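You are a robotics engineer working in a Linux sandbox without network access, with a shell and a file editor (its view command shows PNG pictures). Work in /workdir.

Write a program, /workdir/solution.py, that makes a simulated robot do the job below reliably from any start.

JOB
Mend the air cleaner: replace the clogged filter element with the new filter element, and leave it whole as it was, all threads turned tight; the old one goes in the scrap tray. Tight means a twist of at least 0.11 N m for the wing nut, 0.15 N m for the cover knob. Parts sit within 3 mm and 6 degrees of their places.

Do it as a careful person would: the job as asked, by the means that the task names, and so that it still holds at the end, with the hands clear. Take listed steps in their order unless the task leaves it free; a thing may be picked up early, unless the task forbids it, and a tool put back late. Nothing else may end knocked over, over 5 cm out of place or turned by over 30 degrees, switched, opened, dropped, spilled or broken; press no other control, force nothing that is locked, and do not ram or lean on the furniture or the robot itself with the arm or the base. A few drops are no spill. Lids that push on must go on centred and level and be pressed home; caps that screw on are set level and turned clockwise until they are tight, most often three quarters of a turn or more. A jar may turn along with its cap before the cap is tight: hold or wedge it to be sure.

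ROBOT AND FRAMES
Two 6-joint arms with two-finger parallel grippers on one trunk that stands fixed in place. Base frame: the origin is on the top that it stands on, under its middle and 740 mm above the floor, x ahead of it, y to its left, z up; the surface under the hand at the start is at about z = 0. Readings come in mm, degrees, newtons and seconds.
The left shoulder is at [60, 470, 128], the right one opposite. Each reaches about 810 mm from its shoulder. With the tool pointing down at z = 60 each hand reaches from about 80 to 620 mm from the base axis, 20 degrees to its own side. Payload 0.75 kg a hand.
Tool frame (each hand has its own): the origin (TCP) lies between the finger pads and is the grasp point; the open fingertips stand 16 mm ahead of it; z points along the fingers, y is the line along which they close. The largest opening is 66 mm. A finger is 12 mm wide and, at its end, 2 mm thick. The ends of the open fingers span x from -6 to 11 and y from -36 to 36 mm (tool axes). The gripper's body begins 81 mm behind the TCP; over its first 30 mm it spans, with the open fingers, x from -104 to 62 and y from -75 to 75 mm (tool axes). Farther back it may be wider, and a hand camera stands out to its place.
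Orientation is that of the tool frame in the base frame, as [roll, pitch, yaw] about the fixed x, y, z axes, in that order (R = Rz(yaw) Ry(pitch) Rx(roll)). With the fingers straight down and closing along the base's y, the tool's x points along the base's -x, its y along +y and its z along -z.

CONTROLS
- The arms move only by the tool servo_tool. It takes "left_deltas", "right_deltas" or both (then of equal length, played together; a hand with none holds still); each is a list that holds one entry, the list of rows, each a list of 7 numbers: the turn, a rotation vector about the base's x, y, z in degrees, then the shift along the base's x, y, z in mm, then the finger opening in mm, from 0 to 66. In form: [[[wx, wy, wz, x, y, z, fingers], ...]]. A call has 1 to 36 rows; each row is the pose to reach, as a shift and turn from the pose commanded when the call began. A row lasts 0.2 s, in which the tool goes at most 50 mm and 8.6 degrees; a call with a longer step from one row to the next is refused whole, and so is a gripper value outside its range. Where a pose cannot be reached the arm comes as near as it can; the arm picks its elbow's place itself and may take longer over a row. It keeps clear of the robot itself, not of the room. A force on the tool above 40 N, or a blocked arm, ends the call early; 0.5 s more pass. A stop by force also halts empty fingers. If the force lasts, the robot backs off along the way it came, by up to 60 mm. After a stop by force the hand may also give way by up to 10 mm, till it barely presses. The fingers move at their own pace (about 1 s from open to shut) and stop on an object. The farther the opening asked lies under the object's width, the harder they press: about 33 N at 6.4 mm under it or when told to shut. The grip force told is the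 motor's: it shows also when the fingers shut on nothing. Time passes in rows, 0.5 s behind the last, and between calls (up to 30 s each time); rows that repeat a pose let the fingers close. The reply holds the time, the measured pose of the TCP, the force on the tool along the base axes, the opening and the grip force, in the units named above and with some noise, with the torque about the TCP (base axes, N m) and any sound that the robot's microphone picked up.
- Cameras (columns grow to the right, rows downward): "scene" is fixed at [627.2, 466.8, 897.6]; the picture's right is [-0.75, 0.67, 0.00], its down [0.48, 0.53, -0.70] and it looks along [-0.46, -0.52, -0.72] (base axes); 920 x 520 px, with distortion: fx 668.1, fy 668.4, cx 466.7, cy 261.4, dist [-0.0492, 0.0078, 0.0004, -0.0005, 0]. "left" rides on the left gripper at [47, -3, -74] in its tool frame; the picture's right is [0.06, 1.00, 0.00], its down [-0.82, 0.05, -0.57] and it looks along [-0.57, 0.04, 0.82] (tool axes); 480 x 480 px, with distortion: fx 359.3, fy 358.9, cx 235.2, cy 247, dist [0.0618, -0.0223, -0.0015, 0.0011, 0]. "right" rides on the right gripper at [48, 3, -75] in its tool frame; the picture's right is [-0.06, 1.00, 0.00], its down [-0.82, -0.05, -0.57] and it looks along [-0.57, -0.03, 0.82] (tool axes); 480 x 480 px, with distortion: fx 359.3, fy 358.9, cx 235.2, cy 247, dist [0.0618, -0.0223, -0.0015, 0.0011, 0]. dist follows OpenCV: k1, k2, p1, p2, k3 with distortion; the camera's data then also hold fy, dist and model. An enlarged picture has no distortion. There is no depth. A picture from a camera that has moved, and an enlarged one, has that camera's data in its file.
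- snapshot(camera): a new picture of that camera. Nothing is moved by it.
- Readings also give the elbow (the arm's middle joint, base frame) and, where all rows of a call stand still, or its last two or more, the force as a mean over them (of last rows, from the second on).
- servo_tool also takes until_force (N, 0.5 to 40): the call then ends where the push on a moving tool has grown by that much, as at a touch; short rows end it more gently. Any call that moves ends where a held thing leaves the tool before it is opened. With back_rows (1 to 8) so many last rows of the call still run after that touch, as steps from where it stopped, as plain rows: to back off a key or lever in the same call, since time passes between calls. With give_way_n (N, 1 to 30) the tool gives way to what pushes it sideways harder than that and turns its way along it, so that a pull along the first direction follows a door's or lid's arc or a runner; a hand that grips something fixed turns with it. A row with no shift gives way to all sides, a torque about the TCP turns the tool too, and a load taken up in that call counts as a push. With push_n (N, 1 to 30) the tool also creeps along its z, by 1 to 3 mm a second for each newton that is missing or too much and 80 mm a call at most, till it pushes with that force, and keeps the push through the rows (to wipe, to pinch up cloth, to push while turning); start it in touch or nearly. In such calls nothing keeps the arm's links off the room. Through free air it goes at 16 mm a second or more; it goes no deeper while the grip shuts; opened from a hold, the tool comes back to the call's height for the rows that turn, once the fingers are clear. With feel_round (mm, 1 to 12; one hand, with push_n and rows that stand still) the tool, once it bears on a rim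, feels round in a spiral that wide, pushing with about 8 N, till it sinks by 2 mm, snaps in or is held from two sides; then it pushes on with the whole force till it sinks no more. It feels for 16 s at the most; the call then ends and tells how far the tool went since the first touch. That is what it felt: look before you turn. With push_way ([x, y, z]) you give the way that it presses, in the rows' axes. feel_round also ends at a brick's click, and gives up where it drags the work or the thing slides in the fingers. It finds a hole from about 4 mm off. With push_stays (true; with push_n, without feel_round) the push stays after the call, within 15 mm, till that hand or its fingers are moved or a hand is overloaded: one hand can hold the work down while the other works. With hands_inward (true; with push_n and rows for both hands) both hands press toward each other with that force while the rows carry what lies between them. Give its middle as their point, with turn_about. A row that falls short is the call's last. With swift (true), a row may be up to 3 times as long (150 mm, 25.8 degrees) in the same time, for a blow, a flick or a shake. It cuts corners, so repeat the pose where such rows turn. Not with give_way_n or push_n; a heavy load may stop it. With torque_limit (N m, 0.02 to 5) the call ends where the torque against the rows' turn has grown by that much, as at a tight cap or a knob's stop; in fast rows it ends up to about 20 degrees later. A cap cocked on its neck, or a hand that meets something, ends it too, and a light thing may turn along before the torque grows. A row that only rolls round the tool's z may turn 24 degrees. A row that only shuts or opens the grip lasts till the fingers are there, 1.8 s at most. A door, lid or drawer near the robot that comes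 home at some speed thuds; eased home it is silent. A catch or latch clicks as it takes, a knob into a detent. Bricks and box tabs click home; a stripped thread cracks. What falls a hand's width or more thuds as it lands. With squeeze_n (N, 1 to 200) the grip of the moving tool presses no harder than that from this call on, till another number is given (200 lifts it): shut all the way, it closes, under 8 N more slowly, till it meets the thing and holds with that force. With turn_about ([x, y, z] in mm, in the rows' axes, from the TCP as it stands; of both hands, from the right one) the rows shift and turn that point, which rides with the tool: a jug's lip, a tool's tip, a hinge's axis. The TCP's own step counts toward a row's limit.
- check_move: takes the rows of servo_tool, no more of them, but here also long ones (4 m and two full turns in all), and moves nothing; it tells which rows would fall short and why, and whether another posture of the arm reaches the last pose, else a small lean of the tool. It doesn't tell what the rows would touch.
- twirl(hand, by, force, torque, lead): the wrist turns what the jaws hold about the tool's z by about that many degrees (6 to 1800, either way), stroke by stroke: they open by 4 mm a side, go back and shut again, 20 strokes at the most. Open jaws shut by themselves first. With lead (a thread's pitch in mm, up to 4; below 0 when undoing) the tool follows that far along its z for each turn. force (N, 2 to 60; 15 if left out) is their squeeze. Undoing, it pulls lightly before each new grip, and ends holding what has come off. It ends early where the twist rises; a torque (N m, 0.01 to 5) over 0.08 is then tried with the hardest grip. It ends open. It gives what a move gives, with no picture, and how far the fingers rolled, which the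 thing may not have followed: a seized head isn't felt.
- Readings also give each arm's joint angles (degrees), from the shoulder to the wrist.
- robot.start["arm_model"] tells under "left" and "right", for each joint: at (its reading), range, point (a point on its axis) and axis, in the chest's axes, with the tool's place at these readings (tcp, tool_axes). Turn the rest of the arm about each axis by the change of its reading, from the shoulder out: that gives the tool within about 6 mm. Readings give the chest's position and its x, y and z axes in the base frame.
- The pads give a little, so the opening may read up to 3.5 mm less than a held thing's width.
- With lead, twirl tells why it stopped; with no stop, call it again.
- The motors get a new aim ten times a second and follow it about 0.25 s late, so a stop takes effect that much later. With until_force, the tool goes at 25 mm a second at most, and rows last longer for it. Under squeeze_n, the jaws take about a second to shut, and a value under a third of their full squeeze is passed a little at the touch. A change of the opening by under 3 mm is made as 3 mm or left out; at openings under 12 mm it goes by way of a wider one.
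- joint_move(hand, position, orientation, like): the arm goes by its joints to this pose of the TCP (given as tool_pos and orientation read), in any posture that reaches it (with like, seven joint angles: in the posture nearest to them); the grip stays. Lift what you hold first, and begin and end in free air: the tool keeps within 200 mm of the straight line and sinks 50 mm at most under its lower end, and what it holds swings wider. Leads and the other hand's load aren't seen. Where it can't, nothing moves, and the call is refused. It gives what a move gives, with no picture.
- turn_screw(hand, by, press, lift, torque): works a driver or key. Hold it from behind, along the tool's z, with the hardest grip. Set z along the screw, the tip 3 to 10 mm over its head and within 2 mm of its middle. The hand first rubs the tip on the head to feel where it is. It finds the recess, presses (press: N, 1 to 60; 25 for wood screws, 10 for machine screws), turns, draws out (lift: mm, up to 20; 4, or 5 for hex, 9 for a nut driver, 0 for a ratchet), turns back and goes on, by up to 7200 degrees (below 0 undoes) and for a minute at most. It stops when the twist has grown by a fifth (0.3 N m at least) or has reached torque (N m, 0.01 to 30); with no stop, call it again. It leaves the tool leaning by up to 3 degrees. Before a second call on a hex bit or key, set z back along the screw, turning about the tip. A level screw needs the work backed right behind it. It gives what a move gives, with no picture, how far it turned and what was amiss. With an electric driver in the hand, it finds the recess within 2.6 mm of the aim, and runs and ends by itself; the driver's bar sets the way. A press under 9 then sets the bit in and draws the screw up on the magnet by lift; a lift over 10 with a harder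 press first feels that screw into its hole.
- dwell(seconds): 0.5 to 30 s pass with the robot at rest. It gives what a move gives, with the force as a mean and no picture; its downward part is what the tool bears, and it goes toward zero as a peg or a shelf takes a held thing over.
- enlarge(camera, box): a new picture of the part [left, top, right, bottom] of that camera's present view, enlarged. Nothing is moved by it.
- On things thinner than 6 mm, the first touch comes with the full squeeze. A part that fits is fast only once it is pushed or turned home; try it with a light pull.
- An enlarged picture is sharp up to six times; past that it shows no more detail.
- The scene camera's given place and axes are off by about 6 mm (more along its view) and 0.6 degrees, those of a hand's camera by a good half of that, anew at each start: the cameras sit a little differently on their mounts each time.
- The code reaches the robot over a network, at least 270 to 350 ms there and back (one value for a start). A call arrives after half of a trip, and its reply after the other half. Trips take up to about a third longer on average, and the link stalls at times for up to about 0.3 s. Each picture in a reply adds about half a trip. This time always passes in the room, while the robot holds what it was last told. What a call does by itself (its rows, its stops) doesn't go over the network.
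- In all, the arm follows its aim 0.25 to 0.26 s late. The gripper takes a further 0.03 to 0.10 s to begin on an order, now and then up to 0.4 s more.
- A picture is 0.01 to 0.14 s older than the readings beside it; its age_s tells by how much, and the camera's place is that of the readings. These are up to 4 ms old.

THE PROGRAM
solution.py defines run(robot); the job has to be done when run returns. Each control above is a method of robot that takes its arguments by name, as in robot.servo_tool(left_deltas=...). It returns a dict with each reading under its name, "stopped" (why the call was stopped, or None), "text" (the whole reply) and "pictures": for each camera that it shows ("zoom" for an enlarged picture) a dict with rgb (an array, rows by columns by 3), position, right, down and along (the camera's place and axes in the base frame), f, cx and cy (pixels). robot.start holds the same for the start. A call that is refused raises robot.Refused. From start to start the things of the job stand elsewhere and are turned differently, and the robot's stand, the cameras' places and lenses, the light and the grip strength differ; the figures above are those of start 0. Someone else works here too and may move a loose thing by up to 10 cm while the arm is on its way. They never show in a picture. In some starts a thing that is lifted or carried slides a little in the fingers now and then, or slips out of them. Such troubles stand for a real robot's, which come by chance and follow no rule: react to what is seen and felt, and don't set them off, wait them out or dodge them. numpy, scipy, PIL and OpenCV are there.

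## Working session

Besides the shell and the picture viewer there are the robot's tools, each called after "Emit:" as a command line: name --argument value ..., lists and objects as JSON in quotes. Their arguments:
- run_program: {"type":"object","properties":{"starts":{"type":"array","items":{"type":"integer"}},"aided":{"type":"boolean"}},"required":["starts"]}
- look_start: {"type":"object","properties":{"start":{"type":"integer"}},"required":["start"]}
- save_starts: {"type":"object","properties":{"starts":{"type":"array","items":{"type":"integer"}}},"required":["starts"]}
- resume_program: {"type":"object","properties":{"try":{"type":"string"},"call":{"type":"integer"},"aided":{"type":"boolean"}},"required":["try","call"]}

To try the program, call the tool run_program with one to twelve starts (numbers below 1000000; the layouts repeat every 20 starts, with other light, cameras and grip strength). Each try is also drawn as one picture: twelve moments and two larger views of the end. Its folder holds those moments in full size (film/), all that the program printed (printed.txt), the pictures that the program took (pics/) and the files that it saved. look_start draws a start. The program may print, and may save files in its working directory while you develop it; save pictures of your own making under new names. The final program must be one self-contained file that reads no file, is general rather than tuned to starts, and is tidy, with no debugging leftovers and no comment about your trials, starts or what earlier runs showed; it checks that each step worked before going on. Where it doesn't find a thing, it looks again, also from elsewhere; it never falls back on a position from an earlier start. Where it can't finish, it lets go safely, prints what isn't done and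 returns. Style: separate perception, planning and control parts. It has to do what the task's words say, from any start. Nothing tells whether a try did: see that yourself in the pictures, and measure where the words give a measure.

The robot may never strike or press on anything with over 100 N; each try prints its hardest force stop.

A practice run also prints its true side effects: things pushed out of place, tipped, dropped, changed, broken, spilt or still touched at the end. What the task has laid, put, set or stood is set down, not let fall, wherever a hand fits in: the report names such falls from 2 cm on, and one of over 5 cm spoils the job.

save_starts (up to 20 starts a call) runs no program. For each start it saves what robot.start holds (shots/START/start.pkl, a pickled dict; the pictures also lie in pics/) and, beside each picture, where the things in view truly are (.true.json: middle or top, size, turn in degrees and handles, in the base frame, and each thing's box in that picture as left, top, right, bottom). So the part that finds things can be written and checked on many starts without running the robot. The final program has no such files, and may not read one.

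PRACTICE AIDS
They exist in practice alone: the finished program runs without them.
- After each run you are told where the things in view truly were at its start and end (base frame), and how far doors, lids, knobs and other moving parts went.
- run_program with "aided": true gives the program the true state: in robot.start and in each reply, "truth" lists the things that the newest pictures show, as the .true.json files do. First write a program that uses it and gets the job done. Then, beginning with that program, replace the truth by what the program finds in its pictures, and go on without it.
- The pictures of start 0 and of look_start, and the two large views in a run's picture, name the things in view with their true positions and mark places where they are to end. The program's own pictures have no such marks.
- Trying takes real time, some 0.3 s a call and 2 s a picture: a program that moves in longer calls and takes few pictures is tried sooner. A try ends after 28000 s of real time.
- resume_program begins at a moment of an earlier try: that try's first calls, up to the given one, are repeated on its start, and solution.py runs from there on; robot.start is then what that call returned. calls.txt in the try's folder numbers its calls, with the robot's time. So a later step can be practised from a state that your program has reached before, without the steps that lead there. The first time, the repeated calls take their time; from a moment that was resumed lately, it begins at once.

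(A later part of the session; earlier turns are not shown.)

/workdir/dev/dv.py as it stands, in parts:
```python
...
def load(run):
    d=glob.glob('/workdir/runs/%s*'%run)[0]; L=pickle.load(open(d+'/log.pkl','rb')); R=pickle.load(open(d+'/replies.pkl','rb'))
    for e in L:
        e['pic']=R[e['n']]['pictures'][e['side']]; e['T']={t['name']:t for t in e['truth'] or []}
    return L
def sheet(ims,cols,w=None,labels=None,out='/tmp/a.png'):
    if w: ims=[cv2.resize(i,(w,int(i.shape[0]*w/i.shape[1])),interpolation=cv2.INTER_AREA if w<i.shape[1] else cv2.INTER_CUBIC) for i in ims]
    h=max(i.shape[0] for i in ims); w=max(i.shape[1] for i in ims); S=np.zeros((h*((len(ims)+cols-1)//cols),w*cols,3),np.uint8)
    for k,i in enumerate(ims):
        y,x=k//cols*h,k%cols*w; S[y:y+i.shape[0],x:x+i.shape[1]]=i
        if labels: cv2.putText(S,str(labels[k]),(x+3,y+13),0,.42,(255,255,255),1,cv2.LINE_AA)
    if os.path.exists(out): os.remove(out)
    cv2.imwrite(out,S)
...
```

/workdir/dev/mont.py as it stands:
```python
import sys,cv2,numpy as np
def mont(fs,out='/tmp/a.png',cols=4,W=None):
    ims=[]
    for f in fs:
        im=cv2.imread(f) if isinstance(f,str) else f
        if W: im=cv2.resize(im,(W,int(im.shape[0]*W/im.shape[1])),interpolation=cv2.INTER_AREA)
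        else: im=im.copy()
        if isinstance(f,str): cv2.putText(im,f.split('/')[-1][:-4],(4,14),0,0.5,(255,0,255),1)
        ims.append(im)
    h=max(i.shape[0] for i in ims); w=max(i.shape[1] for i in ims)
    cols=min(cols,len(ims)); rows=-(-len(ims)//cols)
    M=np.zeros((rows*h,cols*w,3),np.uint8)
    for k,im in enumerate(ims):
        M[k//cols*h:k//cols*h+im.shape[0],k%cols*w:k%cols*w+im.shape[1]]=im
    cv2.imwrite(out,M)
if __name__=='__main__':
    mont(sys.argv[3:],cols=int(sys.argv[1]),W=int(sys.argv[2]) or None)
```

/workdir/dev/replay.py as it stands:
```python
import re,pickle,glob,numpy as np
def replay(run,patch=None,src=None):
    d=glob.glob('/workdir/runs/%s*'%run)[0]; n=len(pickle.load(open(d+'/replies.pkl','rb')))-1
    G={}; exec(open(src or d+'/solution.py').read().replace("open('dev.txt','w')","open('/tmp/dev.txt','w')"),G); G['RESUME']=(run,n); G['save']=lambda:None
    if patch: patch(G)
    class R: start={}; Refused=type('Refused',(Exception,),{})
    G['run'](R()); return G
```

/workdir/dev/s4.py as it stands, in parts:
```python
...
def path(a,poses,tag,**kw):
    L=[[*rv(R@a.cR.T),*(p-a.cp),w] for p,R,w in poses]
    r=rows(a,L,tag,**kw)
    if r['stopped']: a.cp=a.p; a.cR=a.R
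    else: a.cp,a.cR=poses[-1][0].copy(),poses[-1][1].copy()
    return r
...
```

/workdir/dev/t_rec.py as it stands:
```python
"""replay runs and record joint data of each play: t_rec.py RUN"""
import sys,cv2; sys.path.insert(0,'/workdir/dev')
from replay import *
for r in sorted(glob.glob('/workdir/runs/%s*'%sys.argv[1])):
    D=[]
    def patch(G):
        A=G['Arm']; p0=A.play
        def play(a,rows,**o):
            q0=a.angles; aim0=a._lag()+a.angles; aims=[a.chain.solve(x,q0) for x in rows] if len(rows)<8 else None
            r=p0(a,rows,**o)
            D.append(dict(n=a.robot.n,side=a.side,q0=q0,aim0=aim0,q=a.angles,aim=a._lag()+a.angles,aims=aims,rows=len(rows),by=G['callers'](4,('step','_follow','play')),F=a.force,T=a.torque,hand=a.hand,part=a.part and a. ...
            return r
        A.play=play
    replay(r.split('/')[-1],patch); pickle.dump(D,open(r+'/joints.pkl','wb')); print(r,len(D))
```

```bash
cd /workdir && sed -i "s/('step','_follow','play')/('step','_step','_follow','play')/" dev/t_rec.py && python dev/t_rec.py 028 && cat > /tmp/t.py <<'E'
import sys; sys.path.insert(0,'/workdir/dev')
from dv import *
rows=[]
for r in sorted(glob.glob('runs/028*')):
    D=pickle.load(open(r+'/joints.pkl','rb')); D=[d for d in D if d['rows']==1]
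    lag=np.array([d['aim']-d['q'] for d in D]); dq=np.array([d['q']-d['q0'] for d in D])
    tau=np.array([-(d['J'][:3].T@d['F']*57.3/1000+d['J'][3:].T@d['T']) for d in D])
    print(r)
    for j in range(6):
        X=np.c_[np.ones(len(D)),lag]; x=np.linalg.lstsq(X,tau[:,j],rcond=None)[0]; print(j,x,'%.2f'%np.std(tau[:,j]-X@x),'%.2f'%np.std(tau[:,j]))
    for j in range(6):
        im=np.full((260,260,3),255,np.uint8); S=50 if j in(1,2,4) else 110; T=110/np.abs(tau[:,j]).max()
        for k in np.arange(-3,3.1,0.5): cv2.line(im,(int(130+k*S),0),(int(130+k*S),260),(220,220,220) if k else (0,0,0))
        cv2.line(im,(0,130),(260,130),(0,0,0))
        for a,b,c in zip(lag[:,j],tau[:,j],dq[:,j]): cv2.circle(im,(int(130+a*S),int(130-b*T)),1,(0,0,255) if c>.1 else (255,0,0) if c<-.1 else (120,120,120),-1)
        rows.append(im)
sheet(rows,6)
E
python /tmp/t.py
```

```text
0 176 cover k see_on_b [-0.01  0.03  0.14] [-0.24 -0.03 -0.  ] [55 74 88] 0.94 | [0.15 0.17 0.2 ] [-0.37 -0.33 -0.31] [118 145 181] 0.00
0 390 wide wa see_on_s [0.08 0.15 0.18] [-0.71 -0.67 -0.18] [111 186 209] 0.81 | [0.12 0.16 0.21] [-0.14 -0.12 -0.08] [ 74 100 126] 0.00
0 409 wide wa see_held [0.14 0.17 0.23] [-0.77 -0.69 -0.56] [112 167 213] 0.91 | [0.15 0.16 0.2 ] [-0.38 -0.34 -0.3 ] [118 158 191] 0.00
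0 418 wide wa see_on_b [0.1  0.14 0.19] [-0.72 -0.65 -0.57] [132 202 223] 0.93 | [0.15 0.16 0.18] [-0.38 -0.34 -0.32] [131 170 192] 0.00
0 609 wide wa see_on_b [0.06 0.14 0.18] [-0.71 -0.64 -0.56] [135 207 220] 0.92 | [0.15 0.16 0.18] [-0.38 -0.35 -0.32] [133 174 193] 0.00
0 618 wide wa see_on_b [0.13 0.17 0.23] [-0.78 -0.69 -0.58] [115 179 234] 0.92 | [0.15 0.17 0.21] [-0.38 -0.34 -0.31] [108 161 186] 0.00
2 192 cover k see_on_b [0.01 0.03 0.13] [-0.22 -0.04 -0.02] [61 78 86] 0.93 | [0.15 0.16 0.17] [-0.35 -0.33 -0.32] [135 163 188] 0.00
2 415 wide wa see_on_s [0.04 0.15 0.17] [-0.69 -0.66 -0.14] [128 197 220] 0.78 | [0.12 0.16 0.21] [-0.13 -0.11 -0.08] [ 84 108 128] 0.00
2 433 wide wa see_held [0.11 0.16 0.21] [-0.72 -0.66 -0.49] [133 174 216] 0.89 | [0.14 0.16 0.19] [-0.37 -0.33 -0.3 ] [151 181 203] 0.00
2 442 wide wa see_on_b [0.04 0.15 0.18] [-0.7  -0.65 -0.58] [145 202 208] 0.92 | [0.15 0.16 0.18] [-0.37 -0.33 -0.31] [146 182 199] 0.00
2 614 wide wa see_on_b [0.09 0.14 0.18] [-0.7  -0.65 -0.6 ] [148 207 213] 0.93 | [0.15 0.16 0.17] [-0.37 -0.33 -0.31] [153 182 200] 0.00
2 623 wide wa see_on_b [0.14 0.17 0.23] [-0.74 -0.68 -0.54] [123 169 222] 0.91 | [0.15 0.16 0.19] [-0.37 -0.34 -0.31] [132 171 191] 0.00
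2 630 wide wa see_held [0.1  0.15 0.24] [-0.69 -0.66 -0.4 ] [146 186 206] 0.86 | [-0.37  0.03  0.61] [-0.33 -0.25  0.43] [ 64 138 198] 0.00
2 687 wide wa see_on_s [0.04 0.15 0.19] [-0.67 -0.64 -0.15] [145 204 217] 0.79 | [0.63 0.72 0.78] [-0.33 -0.29 -0.24] [149 186 209] 0.00
4 195 cover k see_on_b [0.01 0.02 0.13] [-0.19 -0.01  0.  ] [56 88 98] 0.94 | [0.16 0.17 0.19] [-0.34 -0.32 -0.3 ] [102 171 191] 0.02
4 433 wide wa see_on_s [0.06 0.16 0.18] [-0.71 -0.67 -0.16] [115 185 218] 0.80 | [0.12 0.15 0.19] [-0.13 -0.1  -0.07] [ 66  96 126] 0.00
4 453 wide wa see_held [0.15 0.16 0.2 ] [-0.72 -0.69 -0.54] [140 191 235] 0.91 | [0.14 0.16 0.18] [-0.34 -0.32 -0.29] [136 182 204] 0.00
4 464 wide wa see_on_b [0.14 0.15 0.18] [-0.69 -0.67 -0.62] [143 215 231] 0.94 | [0.15 0.16 0.18] [-0.36 -0.33 -0.3 ] [153 177 189] 0.00
4 630 wide wa see_on_b [0.14 0.15 0.18] [-0.69 -0.67 -0.61] [142 218 233] 0.95 | [0.15 0.16 0.18] [-0.36 -0.33 -0.29] [151 177 191] 0.00
4 638 wide wa see_on_b [0.15 0.16 0.19] [-0.71 -0.67 -0.58] [139 235 263] 0.92 | [0.15 0.17 0.18] [-0.35 -0.31 -0.27] [141 166 201] 0.00
4 645 wide wa see_held [0.16 0.17 0.28] [-0.72 -0.7  -0.4 ] [120 172 206] 0.87 | [-0.36 -0.01  0.71] [-0.35 -0.22  0.45] [ 55 133 206] 0.00
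4 662 wide wa see_on_s [0.06 0.16 0.21] [-0.71 -0.68 -0.18] [129 192 216] 0.80 | [0.69 0.72 0.78] [-0.33 -0.29 -0.24] [123 170 197] 0.00
4 862 cover k see_on_b [0.   0.02 0.13] [-0.19 -0.01  0.  ] [59 89 99] 0.94 | [0.16 0.17 0.18] [-0.34 -0.32 -0.3 ] [104 177 197] 0.02
4 872 cover k see_on_b [-0.    0.01  0.11] [-0.17 -0.02 -0.  ] [ 52  83 111] 0.96 | [0.15 0.16 0.18] [-0.34 -0.32 -0.29] [ 93 145 217] 0.02
6 181 cover k see_on_b [0.   0.02 0.14] [-0.26 -0.02 -0.  ] [58 74 84] 0.94 | [0.15 0.16 0.2 ] [-0.4  -0.34 -0.31] [114 170 201] 0.00
6 397 wide wa see_on_s [0.07 0.16 0.2 ] [-0.73 -0.67 -0.2 ] [117 171 199] 0.81 | [0.1  0.18 0.23] [-0.18 -0.12 -0.09] [ 63  95 122] 0.00
6 416 wide wa see_held [0.14 0.15 0.19] [-0.72 -0.66 -0.54] [161 198 241] 0.91 | [0.13 0.15 0.19] [-0.37 -0.32 -0.27] [140 179 214] 0.00
6 425 wide wa see_on_b [0.14 0.15 0.19] [-0.7  -0.67 -0.6 ] [143 216 232] 0.93 | [0.14 0.15 0.18] [-0.38 -0.33 -0.31] [160 182 199] 0.00
6 653 wide wa see_on_b [0.14 0.15 0.19] [-0.7  -0.67 -0.6 ] [144 214 230] 0.93 | [0.14 0.15 0.17] [-0.38 -0.33 -0.31] [160 181 198] 0.00
6 664 wide wa see_on_b [0.15 0.16 0.21] [-0.74 -0.67 -0.55] [138 212 242] 0.91 | [0.14 0.16 0.21] [-0.39 -0.33 -0.29] [121 169 203] 0.00
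6 671 wide wa see_held [0.15 0.16 0.29] [-0.73 -0.69 -0.44] [121 160 195] 0.88 | [-0.37  0.1   0.7 ] [-0.36 -0.27  0.41] [ 50 141 213] 0.00Traceback (most recent call last):
  File "/workdir/dev/t_rec.py", line 14, in <module>
    replay(r.split('/')[-1],patch); pickle.dump(D,open(r+'/joints.pkl','wb')); print(r,len(D))
    ~~~~~~^^^^^^^^^^^^^^^^^^^^^^^^
  File "/workdir/dev/replay.py", line 7, in replay
    G['run'](R()); return G
    ~~~~~~~~^^^^^
  File "<string>", line 1463, in run
  File "<string>", line 833, in travel
  File "<string>", line 819, in _follow
  File "/workdir/dev/t_rec.py", line 11, in play
    D.append(dict(n=a.robot.n,side=a.side,q0=q0,aim0=aim0,q=a.angles,aim=a._lag()+a.angles,aims=aims,rows=len(rows),by=G['callers'](4,('step','_step','_follow','play')),F=a.force,T=a.torque,hand=a.hand,part=a.part and a.part.name,stopped=a.stopped,sag=a.sag,strain=a.strain,J=a.chain.forward(a.angles)[1],t=a.robot.t))
                                                                                                                                                                                                                                                                         ^^^^^^^^
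AttributeError: 'Arm' object has no attribute 'strain'
```

View /tmp/a.png

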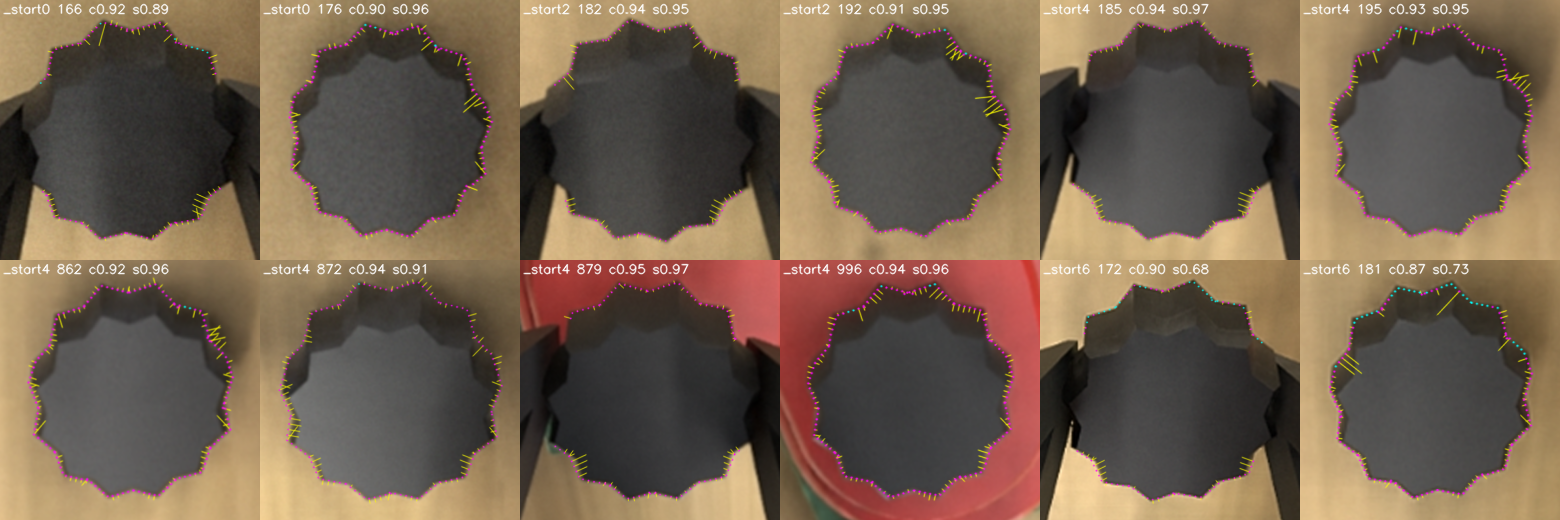

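```bash
cd /workdir && ls && ls src dev && wc -l src/*
```

```text
__pycache__
dev
old
pics
runs
shots
solution.py
src
start0
dev:
build.sh
dv.py
e.py
e1.py
e2.py
geo.py
hook.py
kin.py
lib0.py
m_job.py
m_survey.py
mont.py
plate0.py
replay.py
s4.py
show.sh
t_band.py
t_clean.py
t_err.py
t_err2.py
t_est.py
t_find.py
t_fing.py
t_fing2.py
t_fric.py
t_gl.py
t_map.py
t_nut.py
t_plot.py
t_rec.py
t_res.py
t_see.py
t_shape.py
t_st.py
x1.py
x2.py
x3.py
x4.py
x5.py
x6.py
x7.py
x8.py
x9.py

src:
a_head.py
b_shapes.py
c_vision.py
d_plan.py
e_chain.py
f_arm.py
g_job.py
   94 src/a_head.py
  132 src/b_shapes.py
  328 src/c_vision.py
   98 src/d_plan.py
   47 src/e_chain.py
  274 src/f_arm.py
  399 src/g_job.py
 1372 total
```

```bash
cd /workdir && cat src/a_head.py src/b_shapes.py
```

```text
"""Replace the clogged filter element of an air cleaner with a two-armed robot.

Lengths are in mm and angles in degrees. Poses are 4 x 4 matrices.
"""
from collections import namedtuple

import cv2
import numpy as np
from scipy.optimize import least_squares
from scipy.spatial.transform import Rotation


class Trouble(Exception):
    """A step could not be done."""


# ======================================================================
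# Geometry
# ======================================================================

def turn(vector):
    """Rotation matrix of a rotation vector."""
    return cv2.Rodrigues(np.radians(np.asarray(vector, float)))[0]


def turn_vector(matrix):
    return Rotation.from_matrix(matrix).as_rotvec(degrees=True)


def axes_of(directions):
    """Rotation matrix with these three rounded directions as its columns."""
    return Rotation.from_matrix(np.array(directions, float).T).as_matrix()


def pose(position=(0, 0, 0), axes=None):
    result = np.eye(4)
    result[:3, 3] = position
    if axes is not None:
        result[:3, :3] = axes
    return result


def upright(position, yaw=0.0):
    """Pose of a thing that stands level, with its long side along the yaw."""
    return pose(position, turn([0, 0, yaw]))


def downward(position, heading):
    """Hand pose with the fingers straight down and the camera looking along the heading."""
    return pose(position, turn([0, 0, heading]) @ np.diag([-1.0, 1.0, -1.0]))


def inverse(a):
    return pose(-a[:3, 3] @ a[:3, :3], a[:3, :3].T)


def carried(a, points):
    return np.asarray(points, float) @ a[:3, :3].T + a[:3, 3]


def nudged(a, step):
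    """The pose shifted by step[:3] and turned about its own origin by step[3:]."""
    step = np.asarray(step, float)
    axes = turn(step[3:]) @ a[:3, :3] if len(step) > 3 else a[:3, :3]
    return pose(a[:3, 3] + step[:3], axes)


def gap(a, b):
    """The step that takes pose a to pose b."""
    return np.r_[b[:3, 3] - a[:3, 3], turn_vector(b[:3, :3] @ a[:3, :3].T)]


def yaw_of(a):
    return np.degrees(np.arctan2(a[1, 0], a[0, 0]))


def heading_of(hand):
    return np.degrees(np.arctan2(-hand[1, 0], -hand[0, 0]))


def tilt_of(a):
    return np.degrees(np.arccos(min(1.0, abs(a[2, 2]))))


def wrapped(angle, period=360.0):
    return (angle + period / 2) % period - period / 2


def along(heading):
    return np.array([np.cos(np.radians(heading)), np.sin(np.radians(heading)), 0.0])


def norm(vector):
    return float(np.linalg.norm(vector))


# ======================================================================
# Shapes of the things: convex pieces, listed from the bottom up, with the
# origin under the middle and x along the long side. A piece without a
# colour only hides what lies behind it.
# ======================================================================

Piece = namedtuple("Piece", "colour points")


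def oval(length, width, z, centre=(0, 0)):
    """Level outline with half-round ends; a circle if length and width are equal."""
    angles = np.radians(np.r_[np.linspace(-90, 90, 17), np.linspace(90, 270, 17)])
    ends = np.repeat([1, -1], 17) * (length - width) / 2
    return np.c_[centre[0] + ends + width / 2 * np.cos(angles),
                 centre[1] + width / 2 * np.sin(angles), np.full(34, float(z))]


def oblong(length, width, z):
    return np.array([[i * length / 2, j * width / 2, z] for i, j in ((1, 1), (-1, 1), (-1, -1), (1, -1))], float)


def block(colour, length, width, low, high, bevel=0.0, outline=oval, **where):
    """A prism whose top and bottom edges are bevelled."""
    levels = ((low, bevel), (low + bevel, 0), (high - bevel, 0), (high, bevel))
    return Piece(colour, np.vstack([outline(length - 2 * cut, width - 2 * cut, z, **where) for z, cut in levels]))


def face(colour, length, width, z):
    return Piece(colour, oval(length, width, z))


def placed(shape, where):
    return [Piece(piece.colour, carried(where, piece.points)) for piece in shape]


def plain(shape):
    return [Piece(None, piece.points) for piece in shape]


def corners_of(shape):
    return np.vstack([piece.points for piece in shape])


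def mirrored(piece, axis):
    return [piece, Piece(piece.colour, piece.points * (1 - 2 * np.eye(3)[axis]))]


def fingers(opening):
    """Both fingers in the hand's axes."""
    corners = np.array([[x, y, 16.2] for x in (5.7, -4.2) for y in (-0.1, 1.6)]
                       + [[x, y, -54] for x in (21.1, -25.5) for y in (4.9, 28.2)])
    return mirrored(Piece("black", corners + [0, opening / 2, 0]), 1)


def finger_roots(opening):
    corners = np.array([[x, y, z] for x in (24, -30) for y in (22, 60) for z in (-44, -60)])
    return mirrored(Piece(None, corners + [0, opening / 2, 0]), 1)


def element(colour):
    return [block(None, 83, 45, 0, 41), block(colour, 83.5, 45.6, 41, 46, 0.9)]


def star_knob():
    levels = ((15.8, 4.4), (17.4, 7), (17.4, 18.4), (14.3, 22))
    return [block("dark grey", 18, 18, 0, 6)] + [
        Piece("dark grey", np.array([radius * along(phase + angle) + [0, 0, z]
                                 for radius, z in levels for angle in range(0, 360, 60)])) for phase in (0, 30)]


def wing_nut():
    """Its upright faces mirror what lies around, so only those that look up have a colour."""
    crest = [(4.5, 7.8), (13, 17.3), (17.7, 17.3)]
    sides, top = (np.array([[x, y, z] for x, z in profile for y in (-1.4, 1.4)])
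                  for profile in (crest + [(19, 12), (7, 1)], crest))
    return ([block(None, 15.8, 15.8, 0, 7.8)] + mirrored(Piece(None, sides), 0)
            + [face("grey", 15.8, 15.8, 7.8), face("not grey", 8.8, 8.8, 7.8)] + mirrored(Piece("grey", top), 0))


PLATE = [block("green", 190, 120, 0, 10, 0.5, oblong)] + [
    block("grey", 8.7, 8.7, 10, 16.5, 0.8, centre=(i * 83.1, j * 48.1)) for i in (1, -1) for j in (1, -1)
] + [block(None, 127, 84, 10, 30)]
STUD_TIP = 117.0
TRAY = [block(None, 160, 120, 0, 30, 0, oblong), Piece("grey", oblong(158, 118, 30))]
TRAY_FLOOR = 4.0
POST = [block(None, 90, 90, 0, 500)]


class Part:
    """A loose part of the cleaner.

    period: the turn after which it looks the same (0 if round); seat: the height of its underside on
    the cleaner; bore: how far above that its hole meets the stud; hold: the height of the hand above its
    underside; width, opening, squeeze: how it is gripped.
    """

    def __init__(self, name, shape, period, seat, bore, hold, width, opening, squeeze=200):
        self.name, self.shape, self.period = name, shape, period
        self.seat, self.bore, self.hold = seat, bore, hold
        self.width, self.opening, self.squeeze = width, opening, squeeze
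        self.height = corners_of(shape)[:, 2].max()
        self.flat = period == 180 and width > 40  # the fingers line up with its sides
        self.colour = next(piece.colour for piece in shape if piece.colour)


KNOB = Part("cover knob", star_knob(), 30, seat=110, bore=0, hold=21, width=33, opening=50)
COVER = Part("cover", [block("red", 118.2, 76, 3, 49), block("red", 67.6, 52.6, 45, 84, 3.3)], 180,
             seat=26, bore=80, hold=78, width=51.5, opening=66)
NUT = Part("wing nut", wing_nut(), 180, seat=84, bore=0, hold=18.4, width=15, opening=50)
WASHER = Part("wide washer", [block("yellow", 34, 34, 0, 4, 0.5)], 0,
              seat=80, bore=0, hold=15, width=34, opening=52)
SEAL = Part("sealing washer", [block("blue", 27.5, 27.5, 0, 8, 0.9)], 0,
            seat=72, bore=0, hold=18.2, width=27, opening=44, squeeze=10)
SLEEVE = Part("foam sleeve", [block(None, 96.5, 58.3, 0, 34), face("pale", 96.5, 58.3, 34),
                              face("not pale", 86, 47.5, 34)], 180, seat=26, bore=0, hold=36, width=57.5, opening=66)
OLD_ELEMENT = Part("clogged filter element", element("brown"), 180,
                   seat=26, bore=42, hold=53.5, width=44.6, opening=54, squeeze=12)
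NEW_ELEMENT = Part("new filter element", element("orange"), 180,
                   seat=26, bore=42, hold=53.5, width=44.6, opening=54, squeeze=12)
TIGHT = {NUT: 0.11, KNOB: 0.15}  # N m
PITCH = 1.05


def stack(*parts):
    """The cleaner with these parts in their places."""
    return PLATE + [piece for part in parts for piece in placed(part.shape, pose([0, 0, part.seat]))]


def stud(above):
    return [block(None, 6, 6, above, STUD_TIP)] if above < STUD_TIP else []
```

```bash
cd /workdir && cat src/c_vision.py
```

```text
# ======================================================================
# Perception: pictures, colours and outline fits
# ======================================================================

WOOD = np.array([200.0, 170.0, 122.0])


def ramp(value, zero, one):
    return np.clip((value - zero) / (one - zero), 0, 1)


def likeness(rgb, colour):
    """How much white-balanced pixels look like one of the named colours, from 0 to 1."""
    if colour.startswith("not "):
        return 1 - likeness(rgb, colour[4:])
    red, green, blue = np.moveaxis(np.maximum(rgb, 0) + 4.0, -1, 0)
    warm, cool = np.log(red / green), np.log(blue / green)
    if colour == "wood":
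        return ramp(warm, 0.0, 0.06) * ramp(warm, 0.45, 0.35) * ramp(cool, -0.14, -0.22) * ramp(green, 40, 60)
    if colour == "pale":
        return ramp(blue, 60, 130) * ramp(cool, -0.24, -0.12)
    if colour == "green":
        return ramp(warm, 0.0, -0.14) * ramp(cool, 0.15, 0.0)
    if colour == "red":
        return ramp(warm, 0.42, 0.62) * ramp(cool + 0.1 * warm, -0.34, -0.2)
    if colour == "orange":
        return ramp(warm, 0.38, 0.55) * ramp(cool, -0.12, -0.26) * ramp(red, 70, 110)
    if colour == "brown":
        return ramp(warm, 0.08, 0.18) * ramp(cool, -0.27, -0.17) * ramp(red, 200, 160)
    if colour == "yellow":
        return ramp(cool, -0.44, -0.58) * ramp(warm, 0.5, 0.35)
    if colour == "blue":
        return ramp(cool, 0.2, 0.4)
    if colour == "grey":
        return ramp(cool, -0.24, -0.12) * ramp(cool, 0.35, 0.25) * ramp(np.abs(warm), 0.2, 0.1)
    if colour == "dark grey":
        dark = np.maximum(ramp(red, 90, 70), ramp(red, 160, 120) * ramp(cool, -0.26, -0.14))
        return dark * ramp(warm, 0.55, 0.35) * ramp(warm, -0.25, -0.12)
    if colour == "black":
        return ramp(red, 125, 85) * ramp(warm, 0.6, 0.4) * ramp(warm, -0.25, -0.12)
    raise ValueError(colour)


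class View:
    """A picture without lens distortion, balanced on the colour of the bench.

    camera is the pose that it was taken from and hidden marks the pixels that show nothing of use.
    """

    def __init__(self, picture, gains=None):
        self.focal = np.array([picture["f"], picture.get("fy", picture["f"])], float)
        self.centre = np.array([picture["cx"], picture["cy"]], float)
        self.camera = pose(picture["position"], axes_of([picture["right"], picture["down"], picture["along"]]))
        rgb = np.asarray(picture["rgb"], np.float32)
        self.size = np.array(rgb.shape[1::-1])
        self.hidden = np.zeros(rgb.shape[:2], bool)
        if np.any(picture.get("dist", 0)):
            lens = np.array([[self.focal[0], 0, self.centre[0]], [0, self.focal[1], self.centre[1]], [0, 0, 1]])
            x, y = cv2.initUndistortRectifyMap(lens, np.array(picture["dist"], float), None, lens,
                                               tuple(self.size), cv2.CV_32FC1)
            rgb = cv2.remap(rgb, x, y, cv2.INTER_CUBIC, borderMode=cv2.BORDER_REPLICATE)
            self.hidden = (x < 0) | (y < 0) | (x > self.size[0] - 1) | (y > self.size[1] - 1)
        self.gains = self._balance(rgb, gains)
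        self.rgb = rgb * self.gains.astype(np.float32)
        self._likeness = {}

    @staticmethod
    def _balance(rgb, earlier):
        pixels = np.maximum(rgb[::3, ::3].reshape(-1, 3), 1)
        warm, cool = np.log(pixels[:, 0] / pixels[:, 1]), np.log(pixels[:, 2] / pixels[:, 1])
        wood = (warm > 0.03) & (warm < 0.32) & (cool < -0.17) & (cool > -0.55) & (pixels[:, 1] > 80)
        if wood.mean() < 0.08:
            return np.ones(3) if earlier is None else earlier
        return WOOD / np.median(pixels[wood], axis=0)

    def likeness(self, colour):
        if colour not in self._likeness:
            self._likeness[colour] = likeness(self.rgb, colour).astype(np.float32) * ~self.hidden
        return self._likeness[colour]

    def pixels(self, points):
        """Where points show."""
        points = (np.atleast_2d(points) - self.camera[:3, 3]) @ self.camera[:3, :3]
        return np.clip(points[:, :2] / np.maximum(points[:, 2:], 1.0) * self.focal + self.centre, -2000, 2000)

    def on_level(self, pixels, z):
        """The points at height z that the pixels show."""
        pixels = np.atleast_2d(pixels)
        rays = np.c_[(pixels - self.centre) / self.focal, np.ones(len(pixels))] @ self.camera[:3, :3].T
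        return self.camera[:3, 3] + rays * ((z - self.camera[2, 3]) / np.minimum(rays[:, 2], -1e-3))[:, None]

    def scale(self, point):
        """Pixels for one mm at a point."""
        return self.focal[0] / max(1.0, (point - self.camera[:3, 3]) @ self.camera[:3, 2])

    def paint(self, pieces, margin=0, box=None):
        """Picture of the number of the piece that each pixel shows, with -1 for none."""
        low, high = (np.zeros(2, int), self.size) if box is None else box
        canvas = np.full((high - low)[::-1], -1, np.int16)
        for number, piece in enumerate(pieces):
            hull = cv2.convexHull(np.round((self.pixels(piece.points) - low) * 8).astype(np.int32))
            cv2.fillConvexPoly(canvas, hull, number, shift=3)
            if margin:
                cv2.polylines(canvas, [hull], True, number, 2 * margin, shift=3)
        return canvas

    def share(self, pieces):
        """How much of the coloured pieces is in view."""
        points = corners_of([piece for piece in pieces if piece.colour])
        area = cv2.contourArea(cv2.convexHull(self.pixels(points).astype(np.float32)))
        return min(1.0, np.sum((self.paint([Piece(None, points)]) >= 0) & ~self.hidden) / max(area, 1.0))

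    def hide(self, pieces):
        self.hidden = self.hidden | (self.paint(pieces, 3) >= 0)
        self._likeness = {}


Edges = namedtuple("Edges", "piece start end share normal pixel")
Fit = namedtuple("Fit", "values support error count")


def visible_edges(view, pieces):
    """Points along the outlines of the coloured pieces where two colours should meet."""
    canvas = view.paint(pieces)
    canvas[view.hidden] = len(pieces)
    canvas = np.pad(canvas, 1, constant_values=len(pieces))
    colours = np.array([piece.colour or "" for piece in pieces] + ["hidden", "bench"])
    found = []
    for number in np.flatnonzero(colours[:-2] != ""):
        corners = view.pixels(pieces[number].points)
        start = cv2.convexHull(corners.astype(np.float32), returnPoints=False)[:, 0]
        end = np.roll(start, -1)
        sides = corners[end] - corners[start]
        lengths = np.maximum(np.linalg.norm(sides, axis=1), 1e-6)
        marks = np.r_[0, np.cumsum(lengths)]
        spots = np.arange(0, marks[-1] - 0.01, np.clip(marks[-1] / 120, 2, 6))
        side = np.searchsorted(marks, spots, side="right") - 1
        share = (spots - marks[side]) / lengths[side]
        normal = sides[side][:, ::-1] * [1, -1] / lengths[side][:, None]
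        pixel = corners[start[side]] + sides[side] * share[:, None]
        keep = np.ones(len(spots), bool)
        for offset in (-3, -1.5, 1.5, 3.5):
            x, y = np.clip(np.round(pixel + normal * offset).astype(int) + 1, 0, view.size + 1).T
            shown = canvas[y, x]
            same = colours[shown] == pieces[number].colour
            keep &= same if offset < 0 else ~same & (shown < number)
        found.append([column[keep] for column in
                      (np.full(len(spots), number), start[side], end[side], share, normal, pixel)])
    return Edges(*(np.concatenate(column) for column in zip(*found)))


def edge_offsets(view, pieces, edges, reach):
    """How far along its normal each edge point truly lies; NaN where no such edge shows."""
    steps = np.arange(-reach - 4, reach + 4.01, 0.5)
    lines = edges.pixel[:, None] + edges.normal[:, None] * steps[:, None]
    sideways = (edges.normal[:, ::-1] * [1, -1])[:, None]
    profile = np.mean([cv2.remap(view.rgb, (lines + k * sideways).astype(np.float32), None, cv2.INTER_LINEAR,
                                 borderMode=cv2.BORDER_REPLICATE) for k in (-1, 0, 1)], axis=0)
    inside = np.zeros(profile.shape[:2])
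    for number in np.unique(edges.piece):
        rows = edges.piece == number
        inside[rows] = likeness(profile[rows], pieces[number].colour)
    total = np.cumsum(inside, axis=1)
    middle = np.arange(8, len(steps) - 8)
    contrast = (total[:, middle - 1] - total[:, middle - 7] - total[:, middle + 6] + total[:, middle]) / 6
    best = np.argmax(contrast - 0.25 * (steps[middle] / reach) ** 2, axis=1)
    rows = np.arange(len(best))
    window = profile[rows[:, None], middle[best][:, None] + np.arange(-5, 6)]
    change = window[:, 0] - window[:, -1]
    share = np.einsum("nkc,nc->nk", window - window[:, -1:], change) / (np.sum(change ** 2, axis=1)[:, None] + 1)
    offset = steps[middle[best]] + (np.clip(share, 0, 1).sum(axis=1) - 5.5) / 2
    return np.where(contrast[rows, best] > 0.4, offset, np.nan)


def fit_outlines(view, scene, spread, reaches, start=None):
    """Find the values for which the pieces scene(values) match the picture.

    spread is the expected size of each value and reaches are the search widths of the rounds in pixels.
    """
    spread = np.asarray(spread, float)
    values = np.zeros(len(spread)) if start is None else np.array(start, float)
    result = Fit(values, 0.0, np.inf, 0)
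    for reach in reaches:
        pieces = scene(values)
        edges = visible_edges(view, pieces)
        if len(edges.piece) < 12:
            return Fit(values, 0.0, np.inf, 0)
        offsets = edge_offsets(view, pieces, edges, reach)
        seen = np.isfinite(offsets)
        if seen.sum() < 10:
            return Fit(values, 0.0, np.inf, 0)
        first = np.cumsum([0] + [len(piece.points) for piece in pieces])[edges.piece]

        def outward(trial):
            corners = view.pixels(corners_of(scene(trial)))
            share = edges.share[:, None]
            pixel = corners[first + edges.start] * (1 - share) + corners[first + edges.end] * share
            return np.sum((pixel - edges.pixel) * edges.normal, axis=1)[seen]

        slopes = np.array([outward(values + 0.05 * step) / 0.05 for step in np.eye(len(values))]).T
        step, misses = np.zeros(len(values)), offsets[seen]
        for scale in np.geomspace(reach, 0.25 + reach / 8, 6):
            weights = 1 / (1 + (misses / scale) ** 2) ** 2
            normal = slopes.T * weights @ slopes + np.diag(spread ** -2)
            step = np.linalg.solve(normal, slopes.T * weights @ offsets[seen] - values / spread ** 2)
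            misses = offsets[seen] - slopes @ step
        values = values + step
        close = np.abs(misses) < 1.5
        result = Fit(values, float(close.sum() / len(seen)), float(np.median(np.abs(misses))), int(close.sum()))
    return result


def window(image, low, high):
    """A part of an image, black beyond its borders."""
    shift = np.array([[1.0, 0, -low[0]], [0, 1, -low[1]]])
    return cv2.warpAffine(image, shift, tuple(int(size) for size in high - low), flags=cv2.INTER_NEAREST)


Match = namedtuple("Match", "merit contrast shift")


def best_match(view, pieces, reach):
    """The pixel shift at which the pieces' colours stand out best from their surroundings.

    The contrast is 1 at best. For the merit, what is hidden counts neither for nor against.
    """
    corners = view.pixels(corners_of(pieces))
    band = int(np.clip(np.ptp(corners, axis=0).min() / 12, 3, 14))
    low = np.maximum(corners.min(axis=0).astype(int) - band - 1, -reach - band)
    high = np.minimum(corners.max(axis=0).astype(int) + band + 2, view.size + reach + band)
    if np.any(high - low < 3):
        return Match(0.0, 0.0, np.zeros(2))
    colours = np.array([piece.colour or "" for piece in pieces] + ["bench"])
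    canvas = view.paint(pieces, box=(low, high))
    seen = window((~view.hidden).astype(np.float32), low - reach, high + reach)

    def total(image, mask):
        return cv2.matchTemplate(image, mask.astype(np.float32), cv2.TM_CCORR)

    gain, shown, area = np.zeros((2 * reach + 1,) * 2), np.zeros((2 * reach + 1,) * 2), 1
    for colour in sorted({name for name in colours[:-1] if name and not name.startswith("not ")}):
        inside = (colours == colour)[canvas]
        around = (cv2.dilate(inside.astype(np.uint8), np.ones((2 * band + 1,) * 2)) > 0) & ~inside
        around &= (colours != "")[canvas]
        like = window(view.likeness(colour), low - reach, high + reach)
        visible = total(seen, inside)
        gain += total(like, inside) - visible * total(like, around) / (total(seen, around) + 5)
        shown += visible
        area += inside.sum()
    merit = (gain - 0.4 * shown) / area
    best = np.unravel_index(np.argmax(merit), merit.shape)
    return Match(merit[best], float(gain[best] / max(shown[best], 0.3 * area)), np.array(best[::-1], float) - reach)


Sighting = namedtuple("Sighting", "pose contrast support share")
RESTING = (5, 5, 1, 0.3, 0.3, 6)


def middle_of(shape):
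    """The point on the shape's axis at the height of what shows of it."""
    return np.array([0, 0, corners_of([piece for piece in shape if piece.colour])[:, 2].mean()])


def locate(view, shape, guess, radius, period=0, spread=RESTING):
    """Sighting of a shape within radius of the guess, and at any turn within the period.

    It is first shifted on its level till the colours agree. Then its outline is fitted, with
    spread as the doubt in its pose along and about its own axes.
    """
    middle = pose(middle_of(shape))
    shape, where = placed(shape, inverse(middle)), guess @ middle
    step = min(period / 6, 12)
    coarse = np.arange(-period / 2, period / 2, step) if period else [0]
    for yaws, within in ((coarse, radius), (step * np.array([-0.6, -0.3, 0, 0.3, 0.6]) if period else [0], radius / 4)):
        reach = int(min(within * view.scale(where[:3, 3]), 150)) + 2
        trials = [where @ upright([0, 0, 0], yaw) for yaw in yaws]
        match, where = max(((best_match(view, placed(shape, trial), reach), trial) for trial in trials),
                           key=lambda pair: pair[0].merit)
        if match.contrast < 0.3:
            return Sighting(guess, match.contrast, 0.0, 0.0)
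        where[:3, 3] = view.on_level(view.pixels(where[:3, 3]) + match.shift, where[2, 3])[0]
    widest = np.clip(np.ptp(view.pixels(corners_of(placed(shape, where))), axis=0).max() / 16, 3, 20)
    fit = fit_outlines(view, lambda step: placed(shape, where @ pose(step[:3], turn(step[3:]))), spread,
                       np.geomspace(widest, 2, 5))
    where = where @ pose(fit.values[:3], turn(fit.values[3:]))
    pieces = placed(shape, where)
    return Sighting(where @ inverse(middle), best_match(view, pieces, 1).contrast, fit.support, view.share(pieces))


def patches(view, shape, colour, level=0.0):
    """Places on a level where a patch of that colour and of about the shape's size shows."""
    coloured = [piece for piece in shape if piece.colour == colour]
    middle = middle_of(coloured)
    mask = cv2.morphologyEx((view.likeness(colour) > 0.5).astype(np.uint8), cv2.MORPH_CLOSE, np.ones((3, 3)))
    _, _, boxes, centres = cv2.connectedComponentsWithStats(mask)
    found = []
    for area, centre in zip(boxes[1:, cv2.CC_STAT_AREA], centres[1:]):
        place = view.on_level(centre, level + middle[2])[0] - middle
        if area >= 20 and norm(place) < 650:
            if 0.25 < area / max(1, np.sum(view.paint(placed(coloured, pose(place))) >= 0)) < 2.5:
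                found.append(place)
    return found


def find(view, shape, colour, period, near=None, spread=RESTING):
    """The pose of a shape that stands on the bench anywhere in the view, or None."""
    places = patches(view, shape, colour)
    if near is not None:
        places.sort(key=lambda place: norm(place - near[:3, 3]))
    radius = np.ptp(corners_of(shape)[:, 1]) / 2
    for place in places[:8]:
        sighting = locate(view, shape, upright(place, 0 if near is None else yaw_of(near)), radius, period, spread)
        if sighting.contrast > 0.65 and sighting.support > 0.7 and sighting.share > 0.8:
            return sighting.pose
    return None


def convincing(sighting):
    return sighting.contrast > 0.5 and sighting.support > 0.55


def fit_mount(view, told, opening):
    """The camera's true pose on the hand, from where the fingers show."""
    fit = fit_outlines(view, lambda step: placed(fingers(opening), view.camera @ inverse(nudged(told, step))),
                       [3, 3, 3, 0.3, 0.3, 0.3], (25, 25, 12, 6, 3, 2))
    return nudged(told, fit.values)
```

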